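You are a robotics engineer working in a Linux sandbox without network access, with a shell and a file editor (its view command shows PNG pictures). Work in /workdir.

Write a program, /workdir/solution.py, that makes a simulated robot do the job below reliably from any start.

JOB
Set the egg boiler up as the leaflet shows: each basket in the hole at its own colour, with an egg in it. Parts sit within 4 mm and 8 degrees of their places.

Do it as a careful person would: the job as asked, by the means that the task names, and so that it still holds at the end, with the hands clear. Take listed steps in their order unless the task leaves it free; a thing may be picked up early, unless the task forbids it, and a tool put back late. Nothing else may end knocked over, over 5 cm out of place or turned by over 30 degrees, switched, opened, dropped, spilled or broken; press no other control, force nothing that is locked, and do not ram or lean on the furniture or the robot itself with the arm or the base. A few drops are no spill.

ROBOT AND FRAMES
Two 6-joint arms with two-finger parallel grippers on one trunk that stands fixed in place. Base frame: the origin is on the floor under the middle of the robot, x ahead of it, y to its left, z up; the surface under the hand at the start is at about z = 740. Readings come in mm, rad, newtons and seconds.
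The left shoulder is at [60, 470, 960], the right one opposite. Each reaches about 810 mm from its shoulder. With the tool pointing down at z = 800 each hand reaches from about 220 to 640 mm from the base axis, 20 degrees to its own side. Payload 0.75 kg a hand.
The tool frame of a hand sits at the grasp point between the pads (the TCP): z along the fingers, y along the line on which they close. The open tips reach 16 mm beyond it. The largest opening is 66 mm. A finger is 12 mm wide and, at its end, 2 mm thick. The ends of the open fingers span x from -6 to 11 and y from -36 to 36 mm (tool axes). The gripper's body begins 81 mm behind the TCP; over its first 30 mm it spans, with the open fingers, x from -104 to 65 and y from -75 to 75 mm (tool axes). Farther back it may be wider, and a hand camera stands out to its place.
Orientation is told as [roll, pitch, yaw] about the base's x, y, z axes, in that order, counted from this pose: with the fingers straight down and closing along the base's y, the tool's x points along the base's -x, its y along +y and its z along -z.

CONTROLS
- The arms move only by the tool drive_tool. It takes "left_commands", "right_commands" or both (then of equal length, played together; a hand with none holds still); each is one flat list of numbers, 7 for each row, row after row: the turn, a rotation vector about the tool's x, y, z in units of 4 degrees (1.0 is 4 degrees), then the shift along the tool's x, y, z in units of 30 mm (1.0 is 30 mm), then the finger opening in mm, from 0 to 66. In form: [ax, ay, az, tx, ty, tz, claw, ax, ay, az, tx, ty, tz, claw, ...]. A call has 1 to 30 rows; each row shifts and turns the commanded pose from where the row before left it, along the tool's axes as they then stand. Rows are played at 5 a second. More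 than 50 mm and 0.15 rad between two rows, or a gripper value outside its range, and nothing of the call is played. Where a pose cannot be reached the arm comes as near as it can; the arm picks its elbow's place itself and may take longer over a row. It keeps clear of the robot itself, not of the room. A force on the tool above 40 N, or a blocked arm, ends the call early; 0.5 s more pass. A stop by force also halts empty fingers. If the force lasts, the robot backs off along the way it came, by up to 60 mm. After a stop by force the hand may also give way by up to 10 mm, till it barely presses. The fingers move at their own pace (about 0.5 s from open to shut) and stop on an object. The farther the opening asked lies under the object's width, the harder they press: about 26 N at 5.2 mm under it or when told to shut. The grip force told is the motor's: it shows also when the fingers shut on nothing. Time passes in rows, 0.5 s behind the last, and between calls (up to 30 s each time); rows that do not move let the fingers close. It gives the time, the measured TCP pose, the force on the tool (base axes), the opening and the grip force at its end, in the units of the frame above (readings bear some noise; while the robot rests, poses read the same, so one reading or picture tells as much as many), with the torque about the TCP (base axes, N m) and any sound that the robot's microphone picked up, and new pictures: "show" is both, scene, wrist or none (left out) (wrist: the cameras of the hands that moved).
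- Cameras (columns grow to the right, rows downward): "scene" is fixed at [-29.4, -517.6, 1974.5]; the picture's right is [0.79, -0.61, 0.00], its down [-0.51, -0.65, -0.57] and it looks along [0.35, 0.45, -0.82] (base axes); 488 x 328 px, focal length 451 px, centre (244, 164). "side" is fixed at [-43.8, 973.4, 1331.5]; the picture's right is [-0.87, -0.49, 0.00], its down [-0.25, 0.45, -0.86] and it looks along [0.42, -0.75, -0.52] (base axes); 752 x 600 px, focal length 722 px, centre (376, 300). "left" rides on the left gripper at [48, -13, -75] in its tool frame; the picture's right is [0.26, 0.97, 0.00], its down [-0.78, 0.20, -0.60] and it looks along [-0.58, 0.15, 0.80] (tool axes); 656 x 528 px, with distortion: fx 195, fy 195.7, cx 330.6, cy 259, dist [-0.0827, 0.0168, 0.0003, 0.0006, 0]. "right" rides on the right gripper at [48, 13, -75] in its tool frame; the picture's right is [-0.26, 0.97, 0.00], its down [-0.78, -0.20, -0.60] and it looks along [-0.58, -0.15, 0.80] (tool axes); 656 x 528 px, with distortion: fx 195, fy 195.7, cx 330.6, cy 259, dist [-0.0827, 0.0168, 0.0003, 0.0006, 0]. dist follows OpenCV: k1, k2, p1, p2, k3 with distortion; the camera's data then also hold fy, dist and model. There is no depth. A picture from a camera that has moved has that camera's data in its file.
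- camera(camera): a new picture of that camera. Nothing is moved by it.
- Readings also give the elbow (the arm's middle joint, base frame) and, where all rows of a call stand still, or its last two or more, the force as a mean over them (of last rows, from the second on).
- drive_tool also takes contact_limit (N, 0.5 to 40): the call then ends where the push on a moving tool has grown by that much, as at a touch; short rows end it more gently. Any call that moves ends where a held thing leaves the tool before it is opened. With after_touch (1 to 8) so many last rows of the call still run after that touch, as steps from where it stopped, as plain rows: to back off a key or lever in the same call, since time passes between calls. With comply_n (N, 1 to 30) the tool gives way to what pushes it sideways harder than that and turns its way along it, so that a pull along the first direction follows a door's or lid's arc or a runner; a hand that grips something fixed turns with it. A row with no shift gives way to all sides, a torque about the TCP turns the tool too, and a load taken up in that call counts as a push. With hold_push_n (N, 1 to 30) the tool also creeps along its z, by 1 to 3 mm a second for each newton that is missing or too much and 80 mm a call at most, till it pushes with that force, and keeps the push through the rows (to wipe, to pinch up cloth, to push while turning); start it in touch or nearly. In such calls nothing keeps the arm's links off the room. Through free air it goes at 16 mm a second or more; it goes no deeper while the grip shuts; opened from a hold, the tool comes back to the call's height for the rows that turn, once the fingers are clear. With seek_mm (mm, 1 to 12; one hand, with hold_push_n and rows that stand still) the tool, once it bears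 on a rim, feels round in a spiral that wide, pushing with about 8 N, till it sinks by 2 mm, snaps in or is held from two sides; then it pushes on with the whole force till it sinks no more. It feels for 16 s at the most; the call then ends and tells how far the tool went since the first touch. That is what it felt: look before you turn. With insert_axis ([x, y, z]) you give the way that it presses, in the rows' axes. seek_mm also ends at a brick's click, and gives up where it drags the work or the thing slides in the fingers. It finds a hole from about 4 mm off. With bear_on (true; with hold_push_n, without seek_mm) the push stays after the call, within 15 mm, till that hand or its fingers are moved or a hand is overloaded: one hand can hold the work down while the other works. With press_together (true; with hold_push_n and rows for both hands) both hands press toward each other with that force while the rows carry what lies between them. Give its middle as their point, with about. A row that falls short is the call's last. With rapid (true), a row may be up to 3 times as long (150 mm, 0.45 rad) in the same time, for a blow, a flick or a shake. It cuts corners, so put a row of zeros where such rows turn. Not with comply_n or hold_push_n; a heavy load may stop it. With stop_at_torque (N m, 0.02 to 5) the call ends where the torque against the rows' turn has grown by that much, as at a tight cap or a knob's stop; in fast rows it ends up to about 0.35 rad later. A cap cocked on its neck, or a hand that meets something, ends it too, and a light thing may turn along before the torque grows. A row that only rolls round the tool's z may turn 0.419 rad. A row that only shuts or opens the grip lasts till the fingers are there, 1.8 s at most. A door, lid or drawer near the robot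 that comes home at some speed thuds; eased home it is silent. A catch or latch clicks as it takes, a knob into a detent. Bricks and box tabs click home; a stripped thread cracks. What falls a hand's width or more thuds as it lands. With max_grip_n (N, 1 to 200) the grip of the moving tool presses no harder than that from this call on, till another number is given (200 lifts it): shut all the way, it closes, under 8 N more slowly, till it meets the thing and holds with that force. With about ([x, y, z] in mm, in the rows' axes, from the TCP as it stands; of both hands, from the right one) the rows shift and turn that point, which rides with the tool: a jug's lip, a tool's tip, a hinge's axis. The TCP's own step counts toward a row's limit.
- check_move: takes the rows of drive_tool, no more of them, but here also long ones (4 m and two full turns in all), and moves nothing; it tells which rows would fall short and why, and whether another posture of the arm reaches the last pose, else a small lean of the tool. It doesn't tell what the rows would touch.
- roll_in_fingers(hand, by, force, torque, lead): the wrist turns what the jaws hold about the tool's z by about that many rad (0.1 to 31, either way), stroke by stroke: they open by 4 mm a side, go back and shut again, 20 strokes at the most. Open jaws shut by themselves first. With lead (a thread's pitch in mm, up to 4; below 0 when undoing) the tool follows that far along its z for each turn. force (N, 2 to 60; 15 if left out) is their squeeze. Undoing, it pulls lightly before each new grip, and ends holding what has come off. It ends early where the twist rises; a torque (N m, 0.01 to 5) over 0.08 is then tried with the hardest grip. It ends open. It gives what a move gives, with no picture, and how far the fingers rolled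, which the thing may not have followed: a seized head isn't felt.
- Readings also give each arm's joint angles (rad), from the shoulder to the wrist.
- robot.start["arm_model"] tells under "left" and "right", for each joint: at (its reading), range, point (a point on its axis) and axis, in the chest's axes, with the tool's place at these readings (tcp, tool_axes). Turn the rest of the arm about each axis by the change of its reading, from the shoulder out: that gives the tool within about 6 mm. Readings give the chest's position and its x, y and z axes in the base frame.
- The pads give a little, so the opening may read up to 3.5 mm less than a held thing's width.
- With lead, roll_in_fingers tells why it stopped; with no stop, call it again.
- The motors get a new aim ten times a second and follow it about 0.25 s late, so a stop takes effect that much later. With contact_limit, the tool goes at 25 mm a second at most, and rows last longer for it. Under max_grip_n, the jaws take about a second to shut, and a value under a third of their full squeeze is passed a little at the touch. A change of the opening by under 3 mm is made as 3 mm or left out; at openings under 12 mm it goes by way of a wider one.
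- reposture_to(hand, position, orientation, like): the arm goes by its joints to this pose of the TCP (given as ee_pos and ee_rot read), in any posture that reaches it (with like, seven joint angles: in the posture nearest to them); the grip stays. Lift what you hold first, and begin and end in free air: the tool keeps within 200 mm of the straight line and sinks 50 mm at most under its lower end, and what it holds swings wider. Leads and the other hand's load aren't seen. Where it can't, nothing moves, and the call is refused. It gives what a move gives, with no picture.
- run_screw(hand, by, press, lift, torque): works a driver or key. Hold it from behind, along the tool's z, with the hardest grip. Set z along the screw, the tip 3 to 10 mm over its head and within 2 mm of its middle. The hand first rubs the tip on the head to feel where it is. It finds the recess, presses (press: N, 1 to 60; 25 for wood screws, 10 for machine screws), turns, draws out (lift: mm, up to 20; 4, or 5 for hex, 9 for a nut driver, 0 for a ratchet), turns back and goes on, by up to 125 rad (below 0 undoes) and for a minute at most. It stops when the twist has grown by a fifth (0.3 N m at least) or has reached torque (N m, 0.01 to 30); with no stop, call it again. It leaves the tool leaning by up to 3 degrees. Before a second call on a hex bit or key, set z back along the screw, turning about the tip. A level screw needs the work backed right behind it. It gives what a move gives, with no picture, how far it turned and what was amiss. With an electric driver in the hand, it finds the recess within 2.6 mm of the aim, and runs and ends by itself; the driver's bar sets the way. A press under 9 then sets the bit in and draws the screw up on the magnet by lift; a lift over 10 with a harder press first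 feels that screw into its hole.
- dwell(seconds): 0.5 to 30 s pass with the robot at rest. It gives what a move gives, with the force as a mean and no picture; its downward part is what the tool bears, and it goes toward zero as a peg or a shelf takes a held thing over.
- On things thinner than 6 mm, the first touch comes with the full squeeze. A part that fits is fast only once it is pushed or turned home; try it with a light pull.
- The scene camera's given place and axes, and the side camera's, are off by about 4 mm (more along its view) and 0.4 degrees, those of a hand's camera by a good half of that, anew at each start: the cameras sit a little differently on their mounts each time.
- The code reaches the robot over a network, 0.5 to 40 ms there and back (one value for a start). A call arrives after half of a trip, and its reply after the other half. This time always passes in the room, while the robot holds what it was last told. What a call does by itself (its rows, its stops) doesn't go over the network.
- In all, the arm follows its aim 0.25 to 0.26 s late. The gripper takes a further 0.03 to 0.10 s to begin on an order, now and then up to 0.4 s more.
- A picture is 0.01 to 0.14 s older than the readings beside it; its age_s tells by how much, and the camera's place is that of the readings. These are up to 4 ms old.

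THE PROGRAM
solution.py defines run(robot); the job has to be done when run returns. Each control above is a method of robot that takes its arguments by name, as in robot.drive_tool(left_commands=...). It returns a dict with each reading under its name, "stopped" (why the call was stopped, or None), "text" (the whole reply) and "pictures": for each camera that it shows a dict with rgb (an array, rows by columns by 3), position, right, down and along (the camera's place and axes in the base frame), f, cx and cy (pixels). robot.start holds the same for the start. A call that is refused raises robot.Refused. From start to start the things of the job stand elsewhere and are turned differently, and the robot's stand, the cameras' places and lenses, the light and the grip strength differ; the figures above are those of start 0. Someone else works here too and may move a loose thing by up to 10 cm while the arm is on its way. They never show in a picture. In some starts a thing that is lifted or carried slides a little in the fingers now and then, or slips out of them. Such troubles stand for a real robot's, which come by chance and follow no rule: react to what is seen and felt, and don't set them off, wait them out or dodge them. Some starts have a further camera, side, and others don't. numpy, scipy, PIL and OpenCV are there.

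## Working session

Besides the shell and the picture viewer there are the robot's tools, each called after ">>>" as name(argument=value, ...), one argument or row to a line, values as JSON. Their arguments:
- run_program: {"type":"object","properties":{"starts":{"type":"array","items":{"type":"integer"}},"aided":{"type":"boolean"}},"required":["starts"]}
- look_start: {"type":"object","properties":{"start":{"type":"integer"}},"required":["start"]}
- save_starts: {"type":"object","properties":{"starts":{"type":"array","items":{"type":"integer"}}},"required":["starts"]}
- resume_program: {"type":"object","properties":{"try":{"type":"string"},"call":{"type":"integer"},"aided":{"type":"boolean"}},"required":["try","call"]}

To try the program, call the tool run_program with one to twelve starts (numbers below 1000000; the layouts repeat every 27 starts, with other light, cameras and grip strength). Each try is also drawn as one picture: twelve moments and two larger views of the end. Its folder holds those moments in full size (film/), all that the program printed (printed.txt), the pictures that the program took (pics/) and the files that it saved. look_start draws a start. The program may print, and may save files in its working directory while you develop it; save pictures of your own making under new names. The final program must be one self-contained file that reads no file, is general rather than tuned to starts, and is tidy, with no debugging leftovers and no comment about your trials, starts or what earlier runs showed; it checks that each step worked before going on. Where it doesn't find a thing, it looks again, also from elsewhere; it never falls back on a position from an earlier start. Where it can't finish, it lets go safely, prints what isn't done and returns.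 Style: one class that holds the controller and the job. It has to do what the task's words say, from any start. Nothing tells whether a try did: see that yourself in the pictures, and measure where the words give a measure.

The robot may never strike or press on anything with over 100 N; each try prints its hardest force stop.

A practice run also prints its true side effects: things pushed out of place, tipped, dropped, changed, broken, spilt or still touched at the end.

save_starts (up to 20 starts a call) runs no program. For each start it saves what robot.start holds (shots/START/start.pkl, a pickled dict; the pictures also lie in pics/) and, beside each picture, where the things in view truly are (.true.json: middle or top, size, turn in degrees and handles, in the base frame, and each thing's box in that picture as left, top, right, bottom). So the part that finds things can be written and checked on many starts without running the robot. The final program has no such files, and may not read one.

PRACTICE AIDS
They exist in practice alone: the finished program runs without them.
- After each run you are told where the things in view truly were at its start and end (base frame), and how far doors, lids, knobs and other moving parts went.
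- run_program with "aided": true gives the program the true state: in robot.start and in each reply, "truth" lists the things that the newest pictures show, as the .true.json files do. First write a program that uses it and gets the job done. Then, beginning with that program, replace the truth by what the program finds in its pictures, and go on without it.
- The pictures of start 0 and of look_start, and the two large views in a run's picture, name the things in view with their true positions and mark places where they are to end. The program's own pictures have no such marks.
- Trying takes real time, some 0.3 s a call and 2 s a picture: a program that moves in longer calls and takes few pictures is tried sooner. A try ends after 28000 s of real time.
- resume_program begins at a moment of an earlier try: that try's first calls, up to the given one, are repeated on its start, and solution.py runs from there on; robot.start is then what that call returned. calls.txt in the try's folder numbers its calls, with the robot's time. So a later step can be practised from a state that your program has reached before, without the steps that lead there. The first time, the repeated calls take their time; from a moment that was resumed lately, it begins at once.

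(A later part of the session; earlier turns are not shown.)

>>> run_program(
  starts=[103,117,99,95,100,101,104,105,106,107,108,109],
  aided=true,
)

```text
start 103: the program ran to its end; ended at 275 s after 187 calls; force stops 0; side effects: none; picture: runs/014_start103/film.png
truly, at the start (base frame, mm): egg boiler middle [506.0, 294.0, 774.0], turned -79.0 degrees; water pan middle [641.0, 605.0, 775.0], turned 51.0 degrees; basket rack middle [425.0, 601.0, 786.0], turned 92.0 degrees; egg basket middle [305.0, 51.0, 791.0], turned 177.0 degrees; egg basket middle [315.0, -51.0, 791.0], turned -78.0 degrees; egg basket middle [334.0, 338.0, 791.0], turned -12.0 degrees; egg basket middle [343.0, -143.0, 791.0], turned -86.0 degrees; egg basket middle [343.0, 166.0, 791.0], turned -88.0 degrees; egg basket middle [405.0, 58.0, 791.0], turned 129.0 degrees; brown egg middle [503.0, 87.0, 772.0], turned -86.0 degrees; brown egg middle [482.0, -121.0, 768.0], turned -114.0 degrees; brown egg middle [551.0, -228.0, 768.0], turned 9.0 degrees; brown egg middle [646.0, 78.0, 762.0], turned -109.0 degrees; brown egg middle [573.0, 26.0, 772.0], turned -86.0 degrees; brown egg middle [658.0, -60.0, 761.0], turned 45.0 degrees; egg flat middle [540.0, 23.0, 749.0], turned -86.0 degrees
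truly, at the end (base frame, mm): egg boiler middle [504.0, 294.0, 774.0], turned -79.0 degrees; water pan middle [644.0, 614.0, 775.0], turned 54.0 degrees; basket rack middle [425.0, 601.0, 786.0], turned 92.0 degrees; egg basket middle [305.0, 51.0, 791.0], turned 177.0 degrees; egg basket middle [315.0, -51.0, 791.0], turned -78.0 degrees; egg basket middle [334.0, 338.0, 791.0], turned -12.0 degrees; egg basket middle [343.0, -143.0, 791.0], turned -86.0 degrees; egg basket middle [343.0, 166.0, 791.0], turned -88.0 degrees; egg basket middle [405.0, 58.0, 791.0], turned 129.0 degrees; brown egg middle [503.0, 87.0, 772.0], turned -86.0 degrees; brown egg middle [482.0, -121.0, 768.0], turned -114.0 degrees; brown egg middle [551.0, -228.0, 768.0], turned 9.0 degrees; brown egg middle [646.0, 78.0, 762.0], turned -109.0 degrees; brown egg middle [573.0, 26.0, 772.0], turned -86.0 degrees; brown egg middle [658.0, -60.0, 761.0], turned 45.0 degrees
Not done: pan is not in its place in boiler.
Not done: rack is not in its place in pan.
Not done: red is not in its place in rack.
Not done: yellow is not in its place in rack.
Not done: green is not in its place in rack.
Not done: blue is not in its place in rack.
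Not done: white is not in its place in rack.
Not done: purple is not in its place in rack.
Not done: egg 3 is not in its place in red.
Not done: egg 6 is not in its place in green.
Not done: egg 5 is not in its place in blue.
Not done: egg 2 is not in its place in purple.
Not done: egg 4 is not in its place in yellow.
Not done: egg 1 is not in its place in white.

start 117: the program ran to its end; ended at 1347 s after 964 calls; force stops 0; side effects: none; picture: runs/014_start117/film.png
truly, at the start (base frame, mm): egg boiler middle [533.0, 59.0, 774.0], turned -76.0 degrees; water pan middle [635.0, 421.0, 775.0], turned 103.0 degrees; basket rack middle [390.0, 449.0, 786.0], turned -116.0 degrees; egg basket middle [330.0, -54.0, 791.0], turned -92.0 degrees; egg basket middle [335.0, -242.0, 791.0], turned 169.0 degrees; egg basket middle [311.0, 156.0, 791.0], turned -74.0 degrees; egg basket middle [369.0, -335.0, 791.0], turned -103.0 degrees; egg basket middle [344.0, 79.0, 791.0], turned -180.0 degrees; egg basket middle [416.0, -155.0, 791.0], turned -155.0 degrees; brown egg middle [516.0, -176.0, 772.0], turned -92.0 degrees; brown egg middle [513.0, -242.0, 772.0], turned -92.0 degrees; brown egg middle [552.0, -412.0, 768.0], turned -117.0 degrees; brown egg middle [690.0, -197.0, 768.0], turned 159.0 degrees; brown egg middle [579.0, -245.0, 772.0], turned -92.0 degrees; brown egg middle [700.0, -280.0, 768.0], turned 169.0 degrees; egg flat middle [546.0, -243.0, 749.0], turned -92.0 degrees
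truly, at the end (base frame, mm): egg boiler middle [533.0, 59.0, 774.0], turned -76.0 degrees; water pan middle [532.0, 59.0, 795.0], turned 104.0 degrees; basket rack middle [531.0, 59.0, 810.0], turned -76.0 degrees; egg basket middle [553.0, 130.0, 815.0], turned -76.0 degrees; egg basket middle [569.0, 68.0, 815.0], turned -77.0 degrees; egg basket middle [585.0, 6.0, 815.0], turned -78.0 degrees; egg basket middle [478.0, 110.0, 815.0], turned 102.0 degrees; egg basket middle [494.0, 49.0, 815.0], turned 104.0 degrees; egg basket middle [508.0, -11.0, 815.0], turned 101.0 degrees; brown egg middle [548.0, 129.0, 796.0], turned -68.0 degrees; brown egg middle [581.0, 6.0, 796.0], turned 143.0 degrees; brown egg middle [498.0, 51.0, 796.0], turned -9.0 degrees; brown egg middle [513.0, -10.0, 796.0], turned 162.0 degrees; brown egg middle [483.0, 111.0, 796.0], turned 23.0 degrees; brown egg middle [564.0, 66.0, 796.0], turned 14.0 degrees

start 99: the program ran to its end; ended at 1509 s after 1080 calls; force stops 0; side effects: none; picture: runs/014_start99/film.png
truly, at the start (base frame, mm): egg boiler middle [543.0, 299.0, 774.0], turned -95.0 degrees; water pan middle [645.0, 636.0, 775.0], turned -90.0 degrees; basket rack middle [373.0, 647.0, 786.0], turned 86.0 degrees; egg basket middle [357.0, 182.0, 791.0], turned -110.0 degrees; egg basket middle [355.0, 0.0, 791.0], turned 111.0 degrees; egg basket middle [329.0, 449.0, 791.0], turned 43.0 degrees; egg basket middle [398.0, -177.0, 791.0], turned 42.0 degrees; egg basket middle [326.0, 335.0, 791.0], turned -61.0 degrees; egg basket middle [368.0, 93.0, 791.0], turned -77.0 degrees; brown egg middle [442.0, 95.0, 761.0], turned 62.0 degrees; brown egg middle [430.0, -12.0, 761.0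], turned 86.0 degrees; brown egg middle [442.0, -127.0, 761.0], turned 99.0 degrees; brown egg middle [615.0, 119.0, 768.0], turned 10.0 degrees; brown egg middle [579.0, -23.0, 772.0], turned -89.0 degrees; brown egg middle [664.0, -49.0, 768.0], turned 20.0 degrees; egg flat middle [546.0, -24.0, 749.0], turned -89.0 degrees
truly, at the end (base frame, mm): egg boiler middle [543.0, 299.0, 774.0], turned -95.0 degrees; water pan middle [542.0, 299.0, 795.0], turned -96.0 degrees; basket rack middle [542.0, 299.0, 810.0], turned 84.0 degrees; egg basket middle [587.0, 357.0, 815.0], turned -96.0 degrees; egg basket middle [581.0, 295.0, 815.0], turned -95.0 degrees; egg basket middle [574.0, 232.0, 815.0], turned -96.0 degrees; egg basket middle [510.0, 364.0, 815.0], turned 86.0 degrees; egg basket middle [503.0, 302.0, 815.0], turned 85.0 degrees; egg basket middle [496.0, 240.0, 815.0], turned 85.0 degrees; brown egg middle [583.0, 358.0, 796.0], turned -80.0 degrees; brown egg middle [569.0, 232.0, 796.0], turned 150.0 degrees; brown egg middle [502.0, 240.0, 796.0], turned -107.0 degrees; brown egg middle [516.0, 364.0, 796.0], turned 128.0 degrees; brown egg middle [576.0, 296.0, 796.0], turned 45.0 degrees; brown egg middle [508.0, 302.0, 796.0], turned 1.0 degrees

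start 95: the program ran to its end; ended at 866 s after 674 calls; force stops 0; side effects: none; picture: runs/014_start95/film.png
truly, at the start (base frame, mm): egg boiler middle [478.0, 307.0, 774.0], turned -90.0 degrees; water pan middle [579.0, 658.0, 775.0], turned 85.0 degrees; basket rack middle [336.0, 576.0, 786.0], turned -78.0 degrees; egg basket middle [298.0, 136.0, 791.0], turned -143.0 degrees; egg basket middle [335.0, -19.0, 791.0], turned -60.0 degrees; egg basket middle [297.0, 386.0, 791.0], turned -116.0 degrees; egg basket middle [324.0, -146.0, 791.0], turned 113.0 degrees; egg basket middle [294.0, 252.0, 791.0], turned 13.0 degrees; egg basket middle [377.0, 107.0, 791.0], turned 0.0 degrees; brown egg middle [467.0, 76.0, 772.0], turned -90.0 degrees; brown egg middle [467.0, 10.0, 772.0], turned -90.0 degrees; brown egg middle [500.0, -173.0, 768.0], turned -45.0 degrees; brown egg middle [600.0, 83.0, 768.0], turned 103.0 degrees; brown egg middle [533.0, 10.0, 772.0], turned -90.0 degrees; brown egg middle [637.0, -31.0, 768.0], turned 38.0 degrees; egg flat middle [500.0, 10.0, 749.0], turned -90.0 degrees
truly, at the end (base frame, mm): egg boiler middle [478.0, 307.0, 774.0], turned -90.0 degrees; water pan middle [478.0, 308.0, 795.0], turned 90.0 degrees; basket rack middle [479.0, 308.0, 810.0], turned -90.0 degrees; egg basket middle [519.0, 370.0, 815.0], turned -90.0 degrees; egg basket middle [518.0, 308.0, 815.0], turned -93.0 degrees; egg basket middle [516.0, 245.0, 815.0], turned -87.0 degrees; egg basket middle [440.0, 372.0, 815.0], turned 89.0 degrees; egg basket middle [440.0, 309.0, 815.0], turned 90.0 degrees; egg basket middle [440.0, 246.0, 815.0], turned 91.0 degrees; brown egg middle [514.0, 370.0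, 796.0], turned -54.0 degrees; brown egg middle [512.0, 245.0, 796.0], turned -83.0 degrees; brown egg middle [445.0, 309.0, 796.0], turned 13.0 degrees; brown egg middle [446.0, 246.0, 796.0], turned -15.0 degrees; brown egg middle [445.0, 371.0, 796.0], turned 124.0 degrees; brown egg middle [514.0, 307.0, 796.0], turned -126.0 degrees

start 100: the program ran to its end; ended at 308 s after 160 calls; force stops 0; side effects: none; picture: runs/014_start100/film.png
truly, at the start (base frame, mm): egg boiler middle [480.0, 135.0, 774.0], turned -98.0 degrees; water pan middle [579.0, 496.0, 775.0], turned 41.0 degrees; basket rack middle [347.0, 455.0, 786.0], turned 104.0 degrees; egg basket middle [295.0, 28.0, 791.0], turned 78.0 degrees; egg basket middle [299.0, -131.0, 791.0], turned -84.0 degrees; egg basket middle [309.0, 239.0, 791.0], turned 152.0 degrees; egg basket middle [340.0, -275.0, 791.0], turned -98.0 degrees; egg basket middle [298.0, 151.0, 791.0], turned 76.0 degrees; egg basket middle [316.0, -53.0, 791.0], turned -97.0 degrees; brown egg middle [452.0, -68.0, 772.0], turned -101.0 degrees; brown egg middle [440.0, -132.0, 772.0], turned -101.0 degrees; brown egg middle [462.0, -293.0, 768.0], turned 127.0 degrees; brown egg middle [562.0, -77.0, 768.0], turned 110.0 degrees; brown egg middle [504.0, -145.0, 772.0], turned -101.0 degrees; brown egg middle [668.0, -174.0, 768.0], turned 149.0 degrees; egg flat middle [472.0, -139.0, 749.0], turned -101.0 degrees
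truly, at the end (base frame, mm): egg boiler middle [480.0, 135.0, 774.0], turned -98.0 degrees; water pan middle [587.0, 531.0, 775.0], turned 74.0 degrees; basket rack middle [347.0, 455.0, 786.0], turned 104.0 degrees; egg basket middle [295.0, 28.0, 791.0], turned 78.0 degrees; egg basket middle [299.0, -131.0, 791.0], turned -84.0 degrees; egg basket middle [309.0, 239.0, 791.0], turned 152.0 degrees; egg basket middle [340.0, -275.0, 791.0], turned -98.0 degrees; egg basket middle [298.0, 151.0, 791.0], turned 76.0 degrees; egg basket middle [316.0, -53.0, 791.0], turned -97.0 degrees; brown egg middle [452.0, -68.0, 772.0], turned -101.0 degrees; brown egg middle [440.0, -132.0, 772.0], turned -101.0 degrees; brown egg middle [462.0, -293.0, 768.0], turned 127.0 degrees; brown egg middle [562.0, -77.0, 768.0], turned 110.0 degrees; brown egg middle [504.0, -145.0, 772.0], turned -101.0 degrees; brown egg middle [668.0, -174.0, 768.0], turned 149.0 degrees
Not done: pan is not in its place in boiler.
Not done: rack is not in its place in pan.
Not done: red is not in its place in rack.
Not done: yellow is not in its place in rack.
Not done: green is not in its place in rack.
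Not done: blue is not in its place in rack.
Not done: white is not in its place in rack.
Not done: purple is not in its place in rack.
Not done: egg 3 is not in its place in red.
Not done: egg 2 is not in its place in green.
Not done: egg 4 is not in its place in blue.
Not done: egg 5 is not in its place in purple.
Not done: egg 1 is not in its place in yellow.
Not done: egg 6 is not in its place in white.

start 101: the program ran to its end; ended at 680 s after 308 calls; force stops 0; side effects: none; picture: runs/014_start101/film.png
truly, at the start (base frame, mm): egg boiler middle [481.0, 216.0, 774.0], turned -94.0 degrees; water pan middle [613.0, 529.0, 775.0], turned 175.0 degrees; basket rack middle [336.0, 523.0, 786.0], turned -111.0 degrees; egg basket middle [286.0, 86.0, 791.0], turned -83.0 degrees; egg basket middle [348.0, -81.0, 791.0], turned -133.0 degrees; egg basket middle [311.0, 355.0, 791.0], turned 101.0 degrees; egg basket middle [351.0, -223.0, 791.0], turned -129.0 degrees; egg basket middle [291.0, 223.0, 791.0], turned 0.0 degrees; egg basket middle [374.0, 20.0, 791.0], turned -93.0 degrees; brown egg middle [464.0, -15.0, 772.0], turned -88.0 degrees; brown egg middle [466.0, -81.0, 772.0], turned -88.0 degrees; brown egg middle [469.0, -146.0, 772.0], turned -88.0 degrees; brown egg middle [530.0, -12.0, 772.0], turned -88.0 degrees; brown egg middle [679.0, -109.0, 768.0], turned 96.0 degrees; brown egg middle [442.0, -251.0, 768.0], turned 83.0 degrees; egg flat middle [499.0, -79.0, 749.0], turned -88.0 degrees
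truly, at the end (base frame, mm): egg boiler middle [481.0, 216.0, 774.0], turned -94.0 degrees; water pan middle [481.0, 217.0, 795.0], turned -94.0 degrees; basket rack middle [459.0, 539.0, 786.0], turned 90.0 degrees; egg basket middle [286.0, 86.0, 791.0], turned -83.0 degrees; egg basket middle [348.0, -81.0, 791.0], turned -133.0 degrees; egg basket middle [311.0, 355.0, 791.0], turned 101.0 degrees; egg basket middle [351.0, -223.0, 791.0], turned -129.0 degrees; egg basket middle [291.0, 223.0, 791.0], turned 0.0 degrees; egg basket middle [374.0, 20.0, 791.0], turned -93.0 degrees; brown egg middle [464.0, -15.0, 772.0], turned -88.0 degrees; brown egg middle [466.0, -81.0, 772.0], turned -88.0 degrees; brown egg middle [469.0, -146.0, 772.0], turned -88.0 degrees; brown egg middle [530.0, -12.0, 772.0], turned -88.0 degrees; brown egg middle [679.0, -109.0, 768.0], turned 96.0 degrees; brown egg middle [442.0, -251.0, 768.0], turned 83.0 degrees
Not done: rack is not in its place in pan.
Not done: red is not in its place in rack.
Not done: yellow is not in its place in rack.
Not done: green is not in its place in rack.
Not done: blue is not in its place in rack.
Not done: white is not in its place in rack.
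Not done: purple is not in its place in rack.
Not done: egg 1 is not in its place in red.
Not done: egg 3 is not in its place in green.
Not done: egg 2 is not in its place in blue.
Not done: egg 4 is not in its place in purple.
Not done: egg 5 is not in its place in yellow.
Not done: egg 6 is not in its place in white.

start 104: the program ran to its end; ended at 1512 s after 1050 calls; force stops 0; side effects: none; picture: runs/014_start104/film.png
truly, at the start (base frame, mm): egg boiler middle [517.0, 197.0, 774.0], turned -88.0 degrees; water pan middle [580.0, 531.0, 775.0], turned 2.0 degrees; basket rack middle [380.0, 494.0, 786.0], turned -90.0 degrees; egg basket middle [331.0, 99.0, 791.0], turned -3.0 degrees; egg basket middle [427.0, -96.0, 791.0], turned -113.0 degrees; egg basket middle [369.0, 337.0, 791.0], turned -96.0 degrees; egg basket middle [331.0, -292.0, 791.0], turned -106.0 degrees; egg basket middle [324.0, 191.0, 791.0], turned -98.0 degrees; egg basket middle [364.0, 21.0, 791.0], turned -75.0 degrees; brown egg middle [409.0, 5.0, 761.0], turned -129.0 degrees; brown egg middle [312.0, -165.0, 768.0], turned 21.0 degrees; brown egg middle [429.0, -240.0, 768.0], turned 84.0 degrees; brown egg middle [584.0, -23.0, 772.0], turned -90.0 degrees; brown egg middle [584.0, -89.0, 772.0], turned -90.0 degrees; brown egg middle [684.0, -172.0, 768.0], turned 0.0 degrees; egg flat middle [551.0, -89.0, 749.0], turned -90.0 degrees
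truly, at the end (base frame, mm): egg boiler middle [517.0, 197.0, 774.0], turned -88.0 degrees; water pan middle [519.0, 198.0, 795.0], turned -88.0 degrees; basket rack middle [517.0, 197.0, 810.0], turned -87.0 degrees; egg basket middle [552.0, 263.0, 815.0], turned -88.0 degrees; egg basket middle [555.0, 200.0, 815.0], turned -89.0 degrees; egg basket middle [559.0, 137.0, 815.0], turned -88.0 degrees; egg basket middle [475.0, 259.0, 815.0], turned 92.0 degrees; egg basket middle [478.0, 196.0, 815.0], turned 93.0 degrees; egg basket middle [483.0, 132.0, 815.0], turned 94.0 degrees; brown egg middle [548.0, 262.0, 796.0], turned 83.0 degrees; brown egg middle [553.0, 136.0, 796.0], turned 111.0 degrees; brown egg middle [488.0, 133.0, 796.0], turned -53.0 degrees; brown egg middle [481.0, 259.0, 796.0], turned -174.0 degrees; brown egg middle [484.0, 196.0, 796.0], turned 178.0 degrees; brown egg middle [550.0, 199.0, 796.0], turned -148.0 degrees

start 105: the program ran to its end; ended at 1050 s after 813 calls; force stops 0; side effects: none; picture: runs/014_start105/film.png
truly, at the start (base frame, mm): egg boiler middle [530.0, 259.0, 774.0], turned -92.0 degrees; water pan middle [628.0, 632.0, 775.0], turned -157.0 degrees; basket rack middle [415.0, 520.0, 786.0], turned -88.0 degrees; egg basket middle [335.0, 118.0, 791.0], turned -78.0 degrees; egg basket middle [336.0, 10.0, 791.0], turned -90.0 degrees; egg basket middle [357.0, 342.0, 791.0], turned -66.0 degrees; egg basket middle [431.0, -242.0, 791.0], turned -36.0 degrees; egg basket middle [330.0, 225.0, 791.0], turned -114.0 degrees; egg basket middle [424.0, 56.0, 791.0], turned 96.0 degrees; brown egg middle [517.0, 26.0, 772.0], turned -90.0 degrees; brown egg middle [517.0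, -40.0, 772.0], turned -90.0 degrees; brown egg middle [546.0, -193.0, 768.0], turned 104.0 degrees; brown egg middle [583.0, 26.0, 772.0], turned -90.0 degrees; brown egg middle [648.0, -58.0, 768.0], turned 0.0 degrees; brown egg middle [627.0, -244.0, 768.0], turned -161.0 degrees; egg flat middle [550.0, -40.0, 749.0], turned -90.0 degrees
truly, at the end (base frame, mm): egg boiler middle [530.0, 259.0, 774.0], turned -92.0 degrees; water pan middle [530.0, 259.0, 795.0], turned -92.0 degrees; basket rack middle [529.0, 260.0, 810.0], turned -93.0 degrees; egg basket middle [571.0, 321.0, 815.0], turned -92.0 degrees; egg basket middle [567.0, 258.0, 815.0], turned -96.0 degrees; egg basket middle [564.0, 194.0, 815.0], turned -92.0 degrees; egg basket middle [494.0, 325.0, 815.0], turned 89.0 degrees; egg basket middle [491.0, 261.0, 815.0], turned 88.0 degrees; egg basket middle [488.0, 199.0, 815.0], turned 86.0 degrees; brown egg middle [567.0, 321.0, 796.0], turned 5.0 degrees; brown egg middle [560.0, 195.0, 796.0], turned 31.0 degrees; brown egg middle [562.0, 259.0, 796.0], turned -134.0 degrees; brown egg middle [499.0, 324.0, 796.0], turned 119.0 degrees; brown egg middle [494.0, 200.0, 796.0], turned 28.0 degrees; brown egg middle [497.0, 261.0, 796.0], turned 98.0 degrees

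start 106: the program ran to its end; ended at 1221 s after 931 calls; force stops 0; side effects: none; picture: runs/014_start106/film.png
truly, at the start (base frame, mm): egg boiler middle [553.0, 221.0, 774.0], turned -89.0 degrees; water pan middle [549.0, 563.0, 775.0], turned 89.0 degrees; basket rack middle [379.0, 571.0, 786.0], turned -98.0 degrees; egg basket middle [354.0, 114.0, 791.0], turned -172.0 degrees; egg basket middle [364.0, -59.0, 791.0], turned -88.0 degrees; egg basket middle [430.0, 401.0, 791.0], turned 126.0 degrees; egg basket middle [373.0, -159.0, 791.0], turned 121.0 degrees; egg basket middle [336.0, 231.0, 791.0], turned -81.0 degrees; egg basket middle [326.0, 36.0, 791.0], turned -88.0 degrees; brown egg middle [517.0, 27.0, 772.0], turned -83.0 degrees; brown egg middle [526.0, -38.0, 772.0], turned -83.0 degrees; brown egg middle [565.0, -260.0, 768.0], turned 107.0 degrees; brown egg middle [583.0, 36.0, 772.0], turned -83.0 degrees; brown egg middle [591.0, -30.0, 772.0], turned -83.0 degrees; brown egg middle [721.0, -129.0, 768.0], turned -39.0 degrees; egg flat middle [559.0, -34.0, 749.0], turned -83.0 degrees
truly, at the end (base frame, mm): egg boiler middle [553.0, 221.0, 774.0], turned -89.0 degrees; water pan middle [554.0, 220.0, 795.0], turned 91.0 degrees; basket rack middle [555.0, 221.0, 810.0], turned -89.0 degrees; egg basket middle [592.0, 284.0, 815.0], turned -89.0 degrees; egg basket middle [594.0, 221.0, 815.0], turned -93.0 degrees; egg basket middle [595.0, 159.0, 815.0], turned -89.0 degrees; egg basket middle [514.0, 284.0, 815.0], turned 92.0 degrees; egg basket middle [516.0, 221.0, 815.0], turned 91.0 degrees; egg basket middle [518.0, 158.0, 815.0], turned 91.0 degrees; brown egg middle [588.0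, 284.0, 796.0], turned 3.0 degrees; brown egg middle [519.0, 284.0, 796.0], turned 107.0 degrees; brown egg middle [590.0, 222.0, 796.0], turned 10.0 degrees; brown egg middle [591.0, 159.0, 796.0], turned -56.0 degrees; brown egg middle [524.0, 158.0, 796.0], turned -155.0 degrees; brown egg middle [521.0, 221.0, 796.0], turned -107.0 degrees

start 107: the program ran to its end; ended at 1680 s after 1233 calls; force stops 0; side effects: none; picture: runs/014_start107/film.png
truly, at the start (base frame, mm): egg boiler middle [479.0, 152.0, 774.0], turned -82.0 degrees; water pan middle [566.0, 509.0, 775.0], turned -28.0 degrees; basket rack middle [348.0, 470.0, 786.0], turned 90.0 degrees; egg basket middle [291.0, 42.0, 791.0], turned 103.0 degrees; egg basket middle [374.0, -148.0, 791.0], turned -95.0 degrees; egg basket middle [309.0, 301.0, 791.0], turned -77.0 degrees; egg basket middle [323.0, -274.0, 791.0], turned -10.0 degrees; egg basket middle [279.0, 201.0, 791.0], turned -91.0 degrees; egg basket middle [323.0, -45.0, 791.0], turned -170.0 degrees; brown egg middle [427.0, -61.0, 768.0], turned -168.0 degrees; brown egg middle [476.0, -122.0, 772.0], turned -88.0 degrees; brown egg middle [454.0, -283.0, 768.0], turned 14.0 degrees; brown egg middle [540.0, -54.0, 772.0], turned -88.0 degrees; brown egg middle [542.0, -120.0, 772.0], turned -88.0 degrees; brown egg middle [692.0, -240.0, 768.0], turned 27.0 degrees; egg flat middle [509.0, -121.0, 749.0], turned -88.0 degrees
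truly, at the end (base frame, mm): egg boiler middle [479.0, 152.0, 774.0], turned -82.0 degrees; water pan middle [478.0, 150.0, 795.0], turned -82.0 degrees; basket rack middle [479.0, 151.0, 810.0], turned 98.0 degrees; egg basket middle [510.0, 218.0, 815.0], turned -80.0 degrees; egg basket middle [517.0, 157.0, 815.0], turned -83.0 degrees; egg basket middle [525.0, 93.0, 815.0], turned -83.0 degrees; egg basket middle [433.0, 208.0, 815.0], turned 97.0 degrees; egg basket middle [441.0, 145.0, 815.0], turned 96.0 degrees; egg basket middle [449.0, 82.0, 815.0], turned 98.0 degrees; brown egg middle [506.0, 217.0, 796.0], turned -84.0 degrees; brown egg middle [439.0, 208.0, 796.0], turned -12.0 degrees; brown egg middle [511.0, 156.0, 796.0], turned -73.0 degrees; brown egg middle [521.0, 92.0, 796.0], turned 76.0 degrees; brown egg middle [454.0, 84.0, 796.0], turned -12.0 degrees; brown egg middle [446.0, 145.0, 796.0], turned -156.0 degrees

start 108: the program ran to its end; ended at 1328 s after 1000 calls; force stops 0; side effects: none; picture: runs/014_start108/film.png
truly, at the start (base frame, mm): egg boiler middle [533.0, 197.0, 774.0], turned -82.0 degrees; water pan middle [528.0, 542.0, 775.0], turned -89.0 degrees; basket rack middle [354.0, 554.0, 786.0], turned -81.0 degrees; egg basket middle [348.0, 70.0, 791.0], turned 107.0 degrees; egg basket middle [319.0, -36.0, 791.0], turned -124.0 degrees; egg basket middle [346.0, 326.0, 791.0], turned 38.0 degrees; egg basket middle [373.0, -157.0, 791.0], turned 94.0 degrees; egg basket middle [344.0, 215.0, 791.0], turned 146.0 degrees; egg basket middle [433.0, -58.0, 791.0], turned -171.0 degrees; brown egg middle [517.0, -24.0, 772.0], turned -90.0 degrees; brown egg middle [517.0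, -90.0, 772.0], turned -90.0 degrees; brown egg middle [506.0, -235.0, 768.0], turned 33.0 degrees; brown egg middle [583.0, -24.0, 772.0], turned -90.0 degrees; brown egg middle [583.0, -90.0, 772.0], turned -90.0 degrees; brown egg middle [722.0, -169.0, 768.0], turned 48.0 degrees; egg flat middle [550.0, -90.0, 749.0], turned -90.0 degrees
truly, at the end (base frame, mm): egg boiler middle [533.0, 197.0, 774.0], turned -82.0 degrees; water pan middle [534.0, 197.0, 795.0], turned -83.0 degrees; basket rack middle [534.0, 196.0, 810.0], turned -82.0 degrees; egg basket middle [564.0, 264.0, 815.0], turned -82.0 degrees; egg basket middle [573.0, 202.0, 815.0], turned -85.0 degrees; egg basket middle [582.0, 140.0, 815.0], turned -78.0 degrees; egg basket middle [487.0, 253.0, 815.0], turned 98.0 degrees; egg basket middle [495.0, 190.0, 815.0], turned 97.0 degrees; egg basket middle [505.0, 128.0, 815.0], turned 97.0 degrees; brown egg middle [499.0, 191.0, 796.0], turned -119.0 degrees; brown egg middle [577.0, 139.0, 796.0], turned 95.0 degrees; brown egg middle [510.0, 129.0, 796.0], turned 58.0 degrees; brown egg middle [559.0, 263.0, 796.0], turned 146.0 degrees; brown egg middle [493.0, 254.0, 796.0], turned 115.0 degrees; brown egg middle [568.0, 201.0, 796.0], turned -161.0 degrees

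start 109: the program ran to its end; ended at 1186 s after 898 calls; force stops 0; side effects: none; picture: runs/014_start109/film.png
truly, at the start (base frame, mm): egg boiler middle [497.0, 160.0, 774.0], turned 87.0 degrees; water pan middle [514.0, 473.0, 775.0], turned -97.0 degrees; basket rack middle [318.0, 446.0, 786.0], turned -82.0 degrees; egg basket middle [277.0, -111.0, 791.0], turned -169.0 degrees; egg basket middle [366.0, -161.0, 791.0], turned 140.0 degrees; egg basket middle [322.0, 243.0, 791.0], turned -67.0 degrees; egg basket middle [334.0, -277.0, 791.0], turned -40.0 degrees; egg basket middle [335.0, 138.0, 791.0], turned -72.0 degrees; egg basket middle [279.0, 50.0, 791.0], turned -11.0 degrees; brown egg middle [467.0, -74.0, 772.0], turned -90.0 degrees; brown egg middle [467.0, -140.0, 772.0], turned -90.0 degrees; brown egg middle [437.0, -297.0, 768.0], turned -7.0 degrees; brown egg middle [618.0, -92.0, 768.0], turned -160.0 degrees; brown egg middle [533.0, -140.0, 772.0], turned -90.0 degrees; brown egg middle [632.0, -236.0, 768.0], turned 161.0 degrees; egg flat middle [500.0, -140.0, 749.0], turned -90.0 degrees
truly, at the end (base frame, mm): egg boiler middle [497.0, 160.0, 774.0], turned 87.0 degrees; water pan middle [497.0, 160.0, 795.0], turned -93.0 degrees; basket rack middle [498.0, 159.0, 810.0], turned 87.0 degrees; egg basket middle [455.0, 99.0, 815.0], turned 86.0 degrees; egg basket middle [459.0, 161.0, 815.0], turned 88.0 degrees; egg basket middle [462.0, 224.0, 815.0], turned 85.0 degrees; egg basket middle [533.0, 94.0, 815.0], turned -94.0 degrees; egg basket middle [536.0, 158.0, 815.0], turned -93.0 degrees; egg basket middle [540.0, 219.0, 815.0], turned -94.0 degrees; brown egg middle [460.0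, 99.0, 796.0], turned 66.0 degrees; brown egg middle [467.0, 223.0, 796.0], turned 62.0 degrees; brown egg middle [465.0, 162.0, 796.0], turned 134.0 degrees; brown egg middle [535.0, 219.0, 796.0], turned 52.0 degrees; brown egg middle [529.0, 95.0, 796.0], turned -120.0 degrees; brown egg middle [530.0, 158.0, 796.0], turned -57.0 degrees
```

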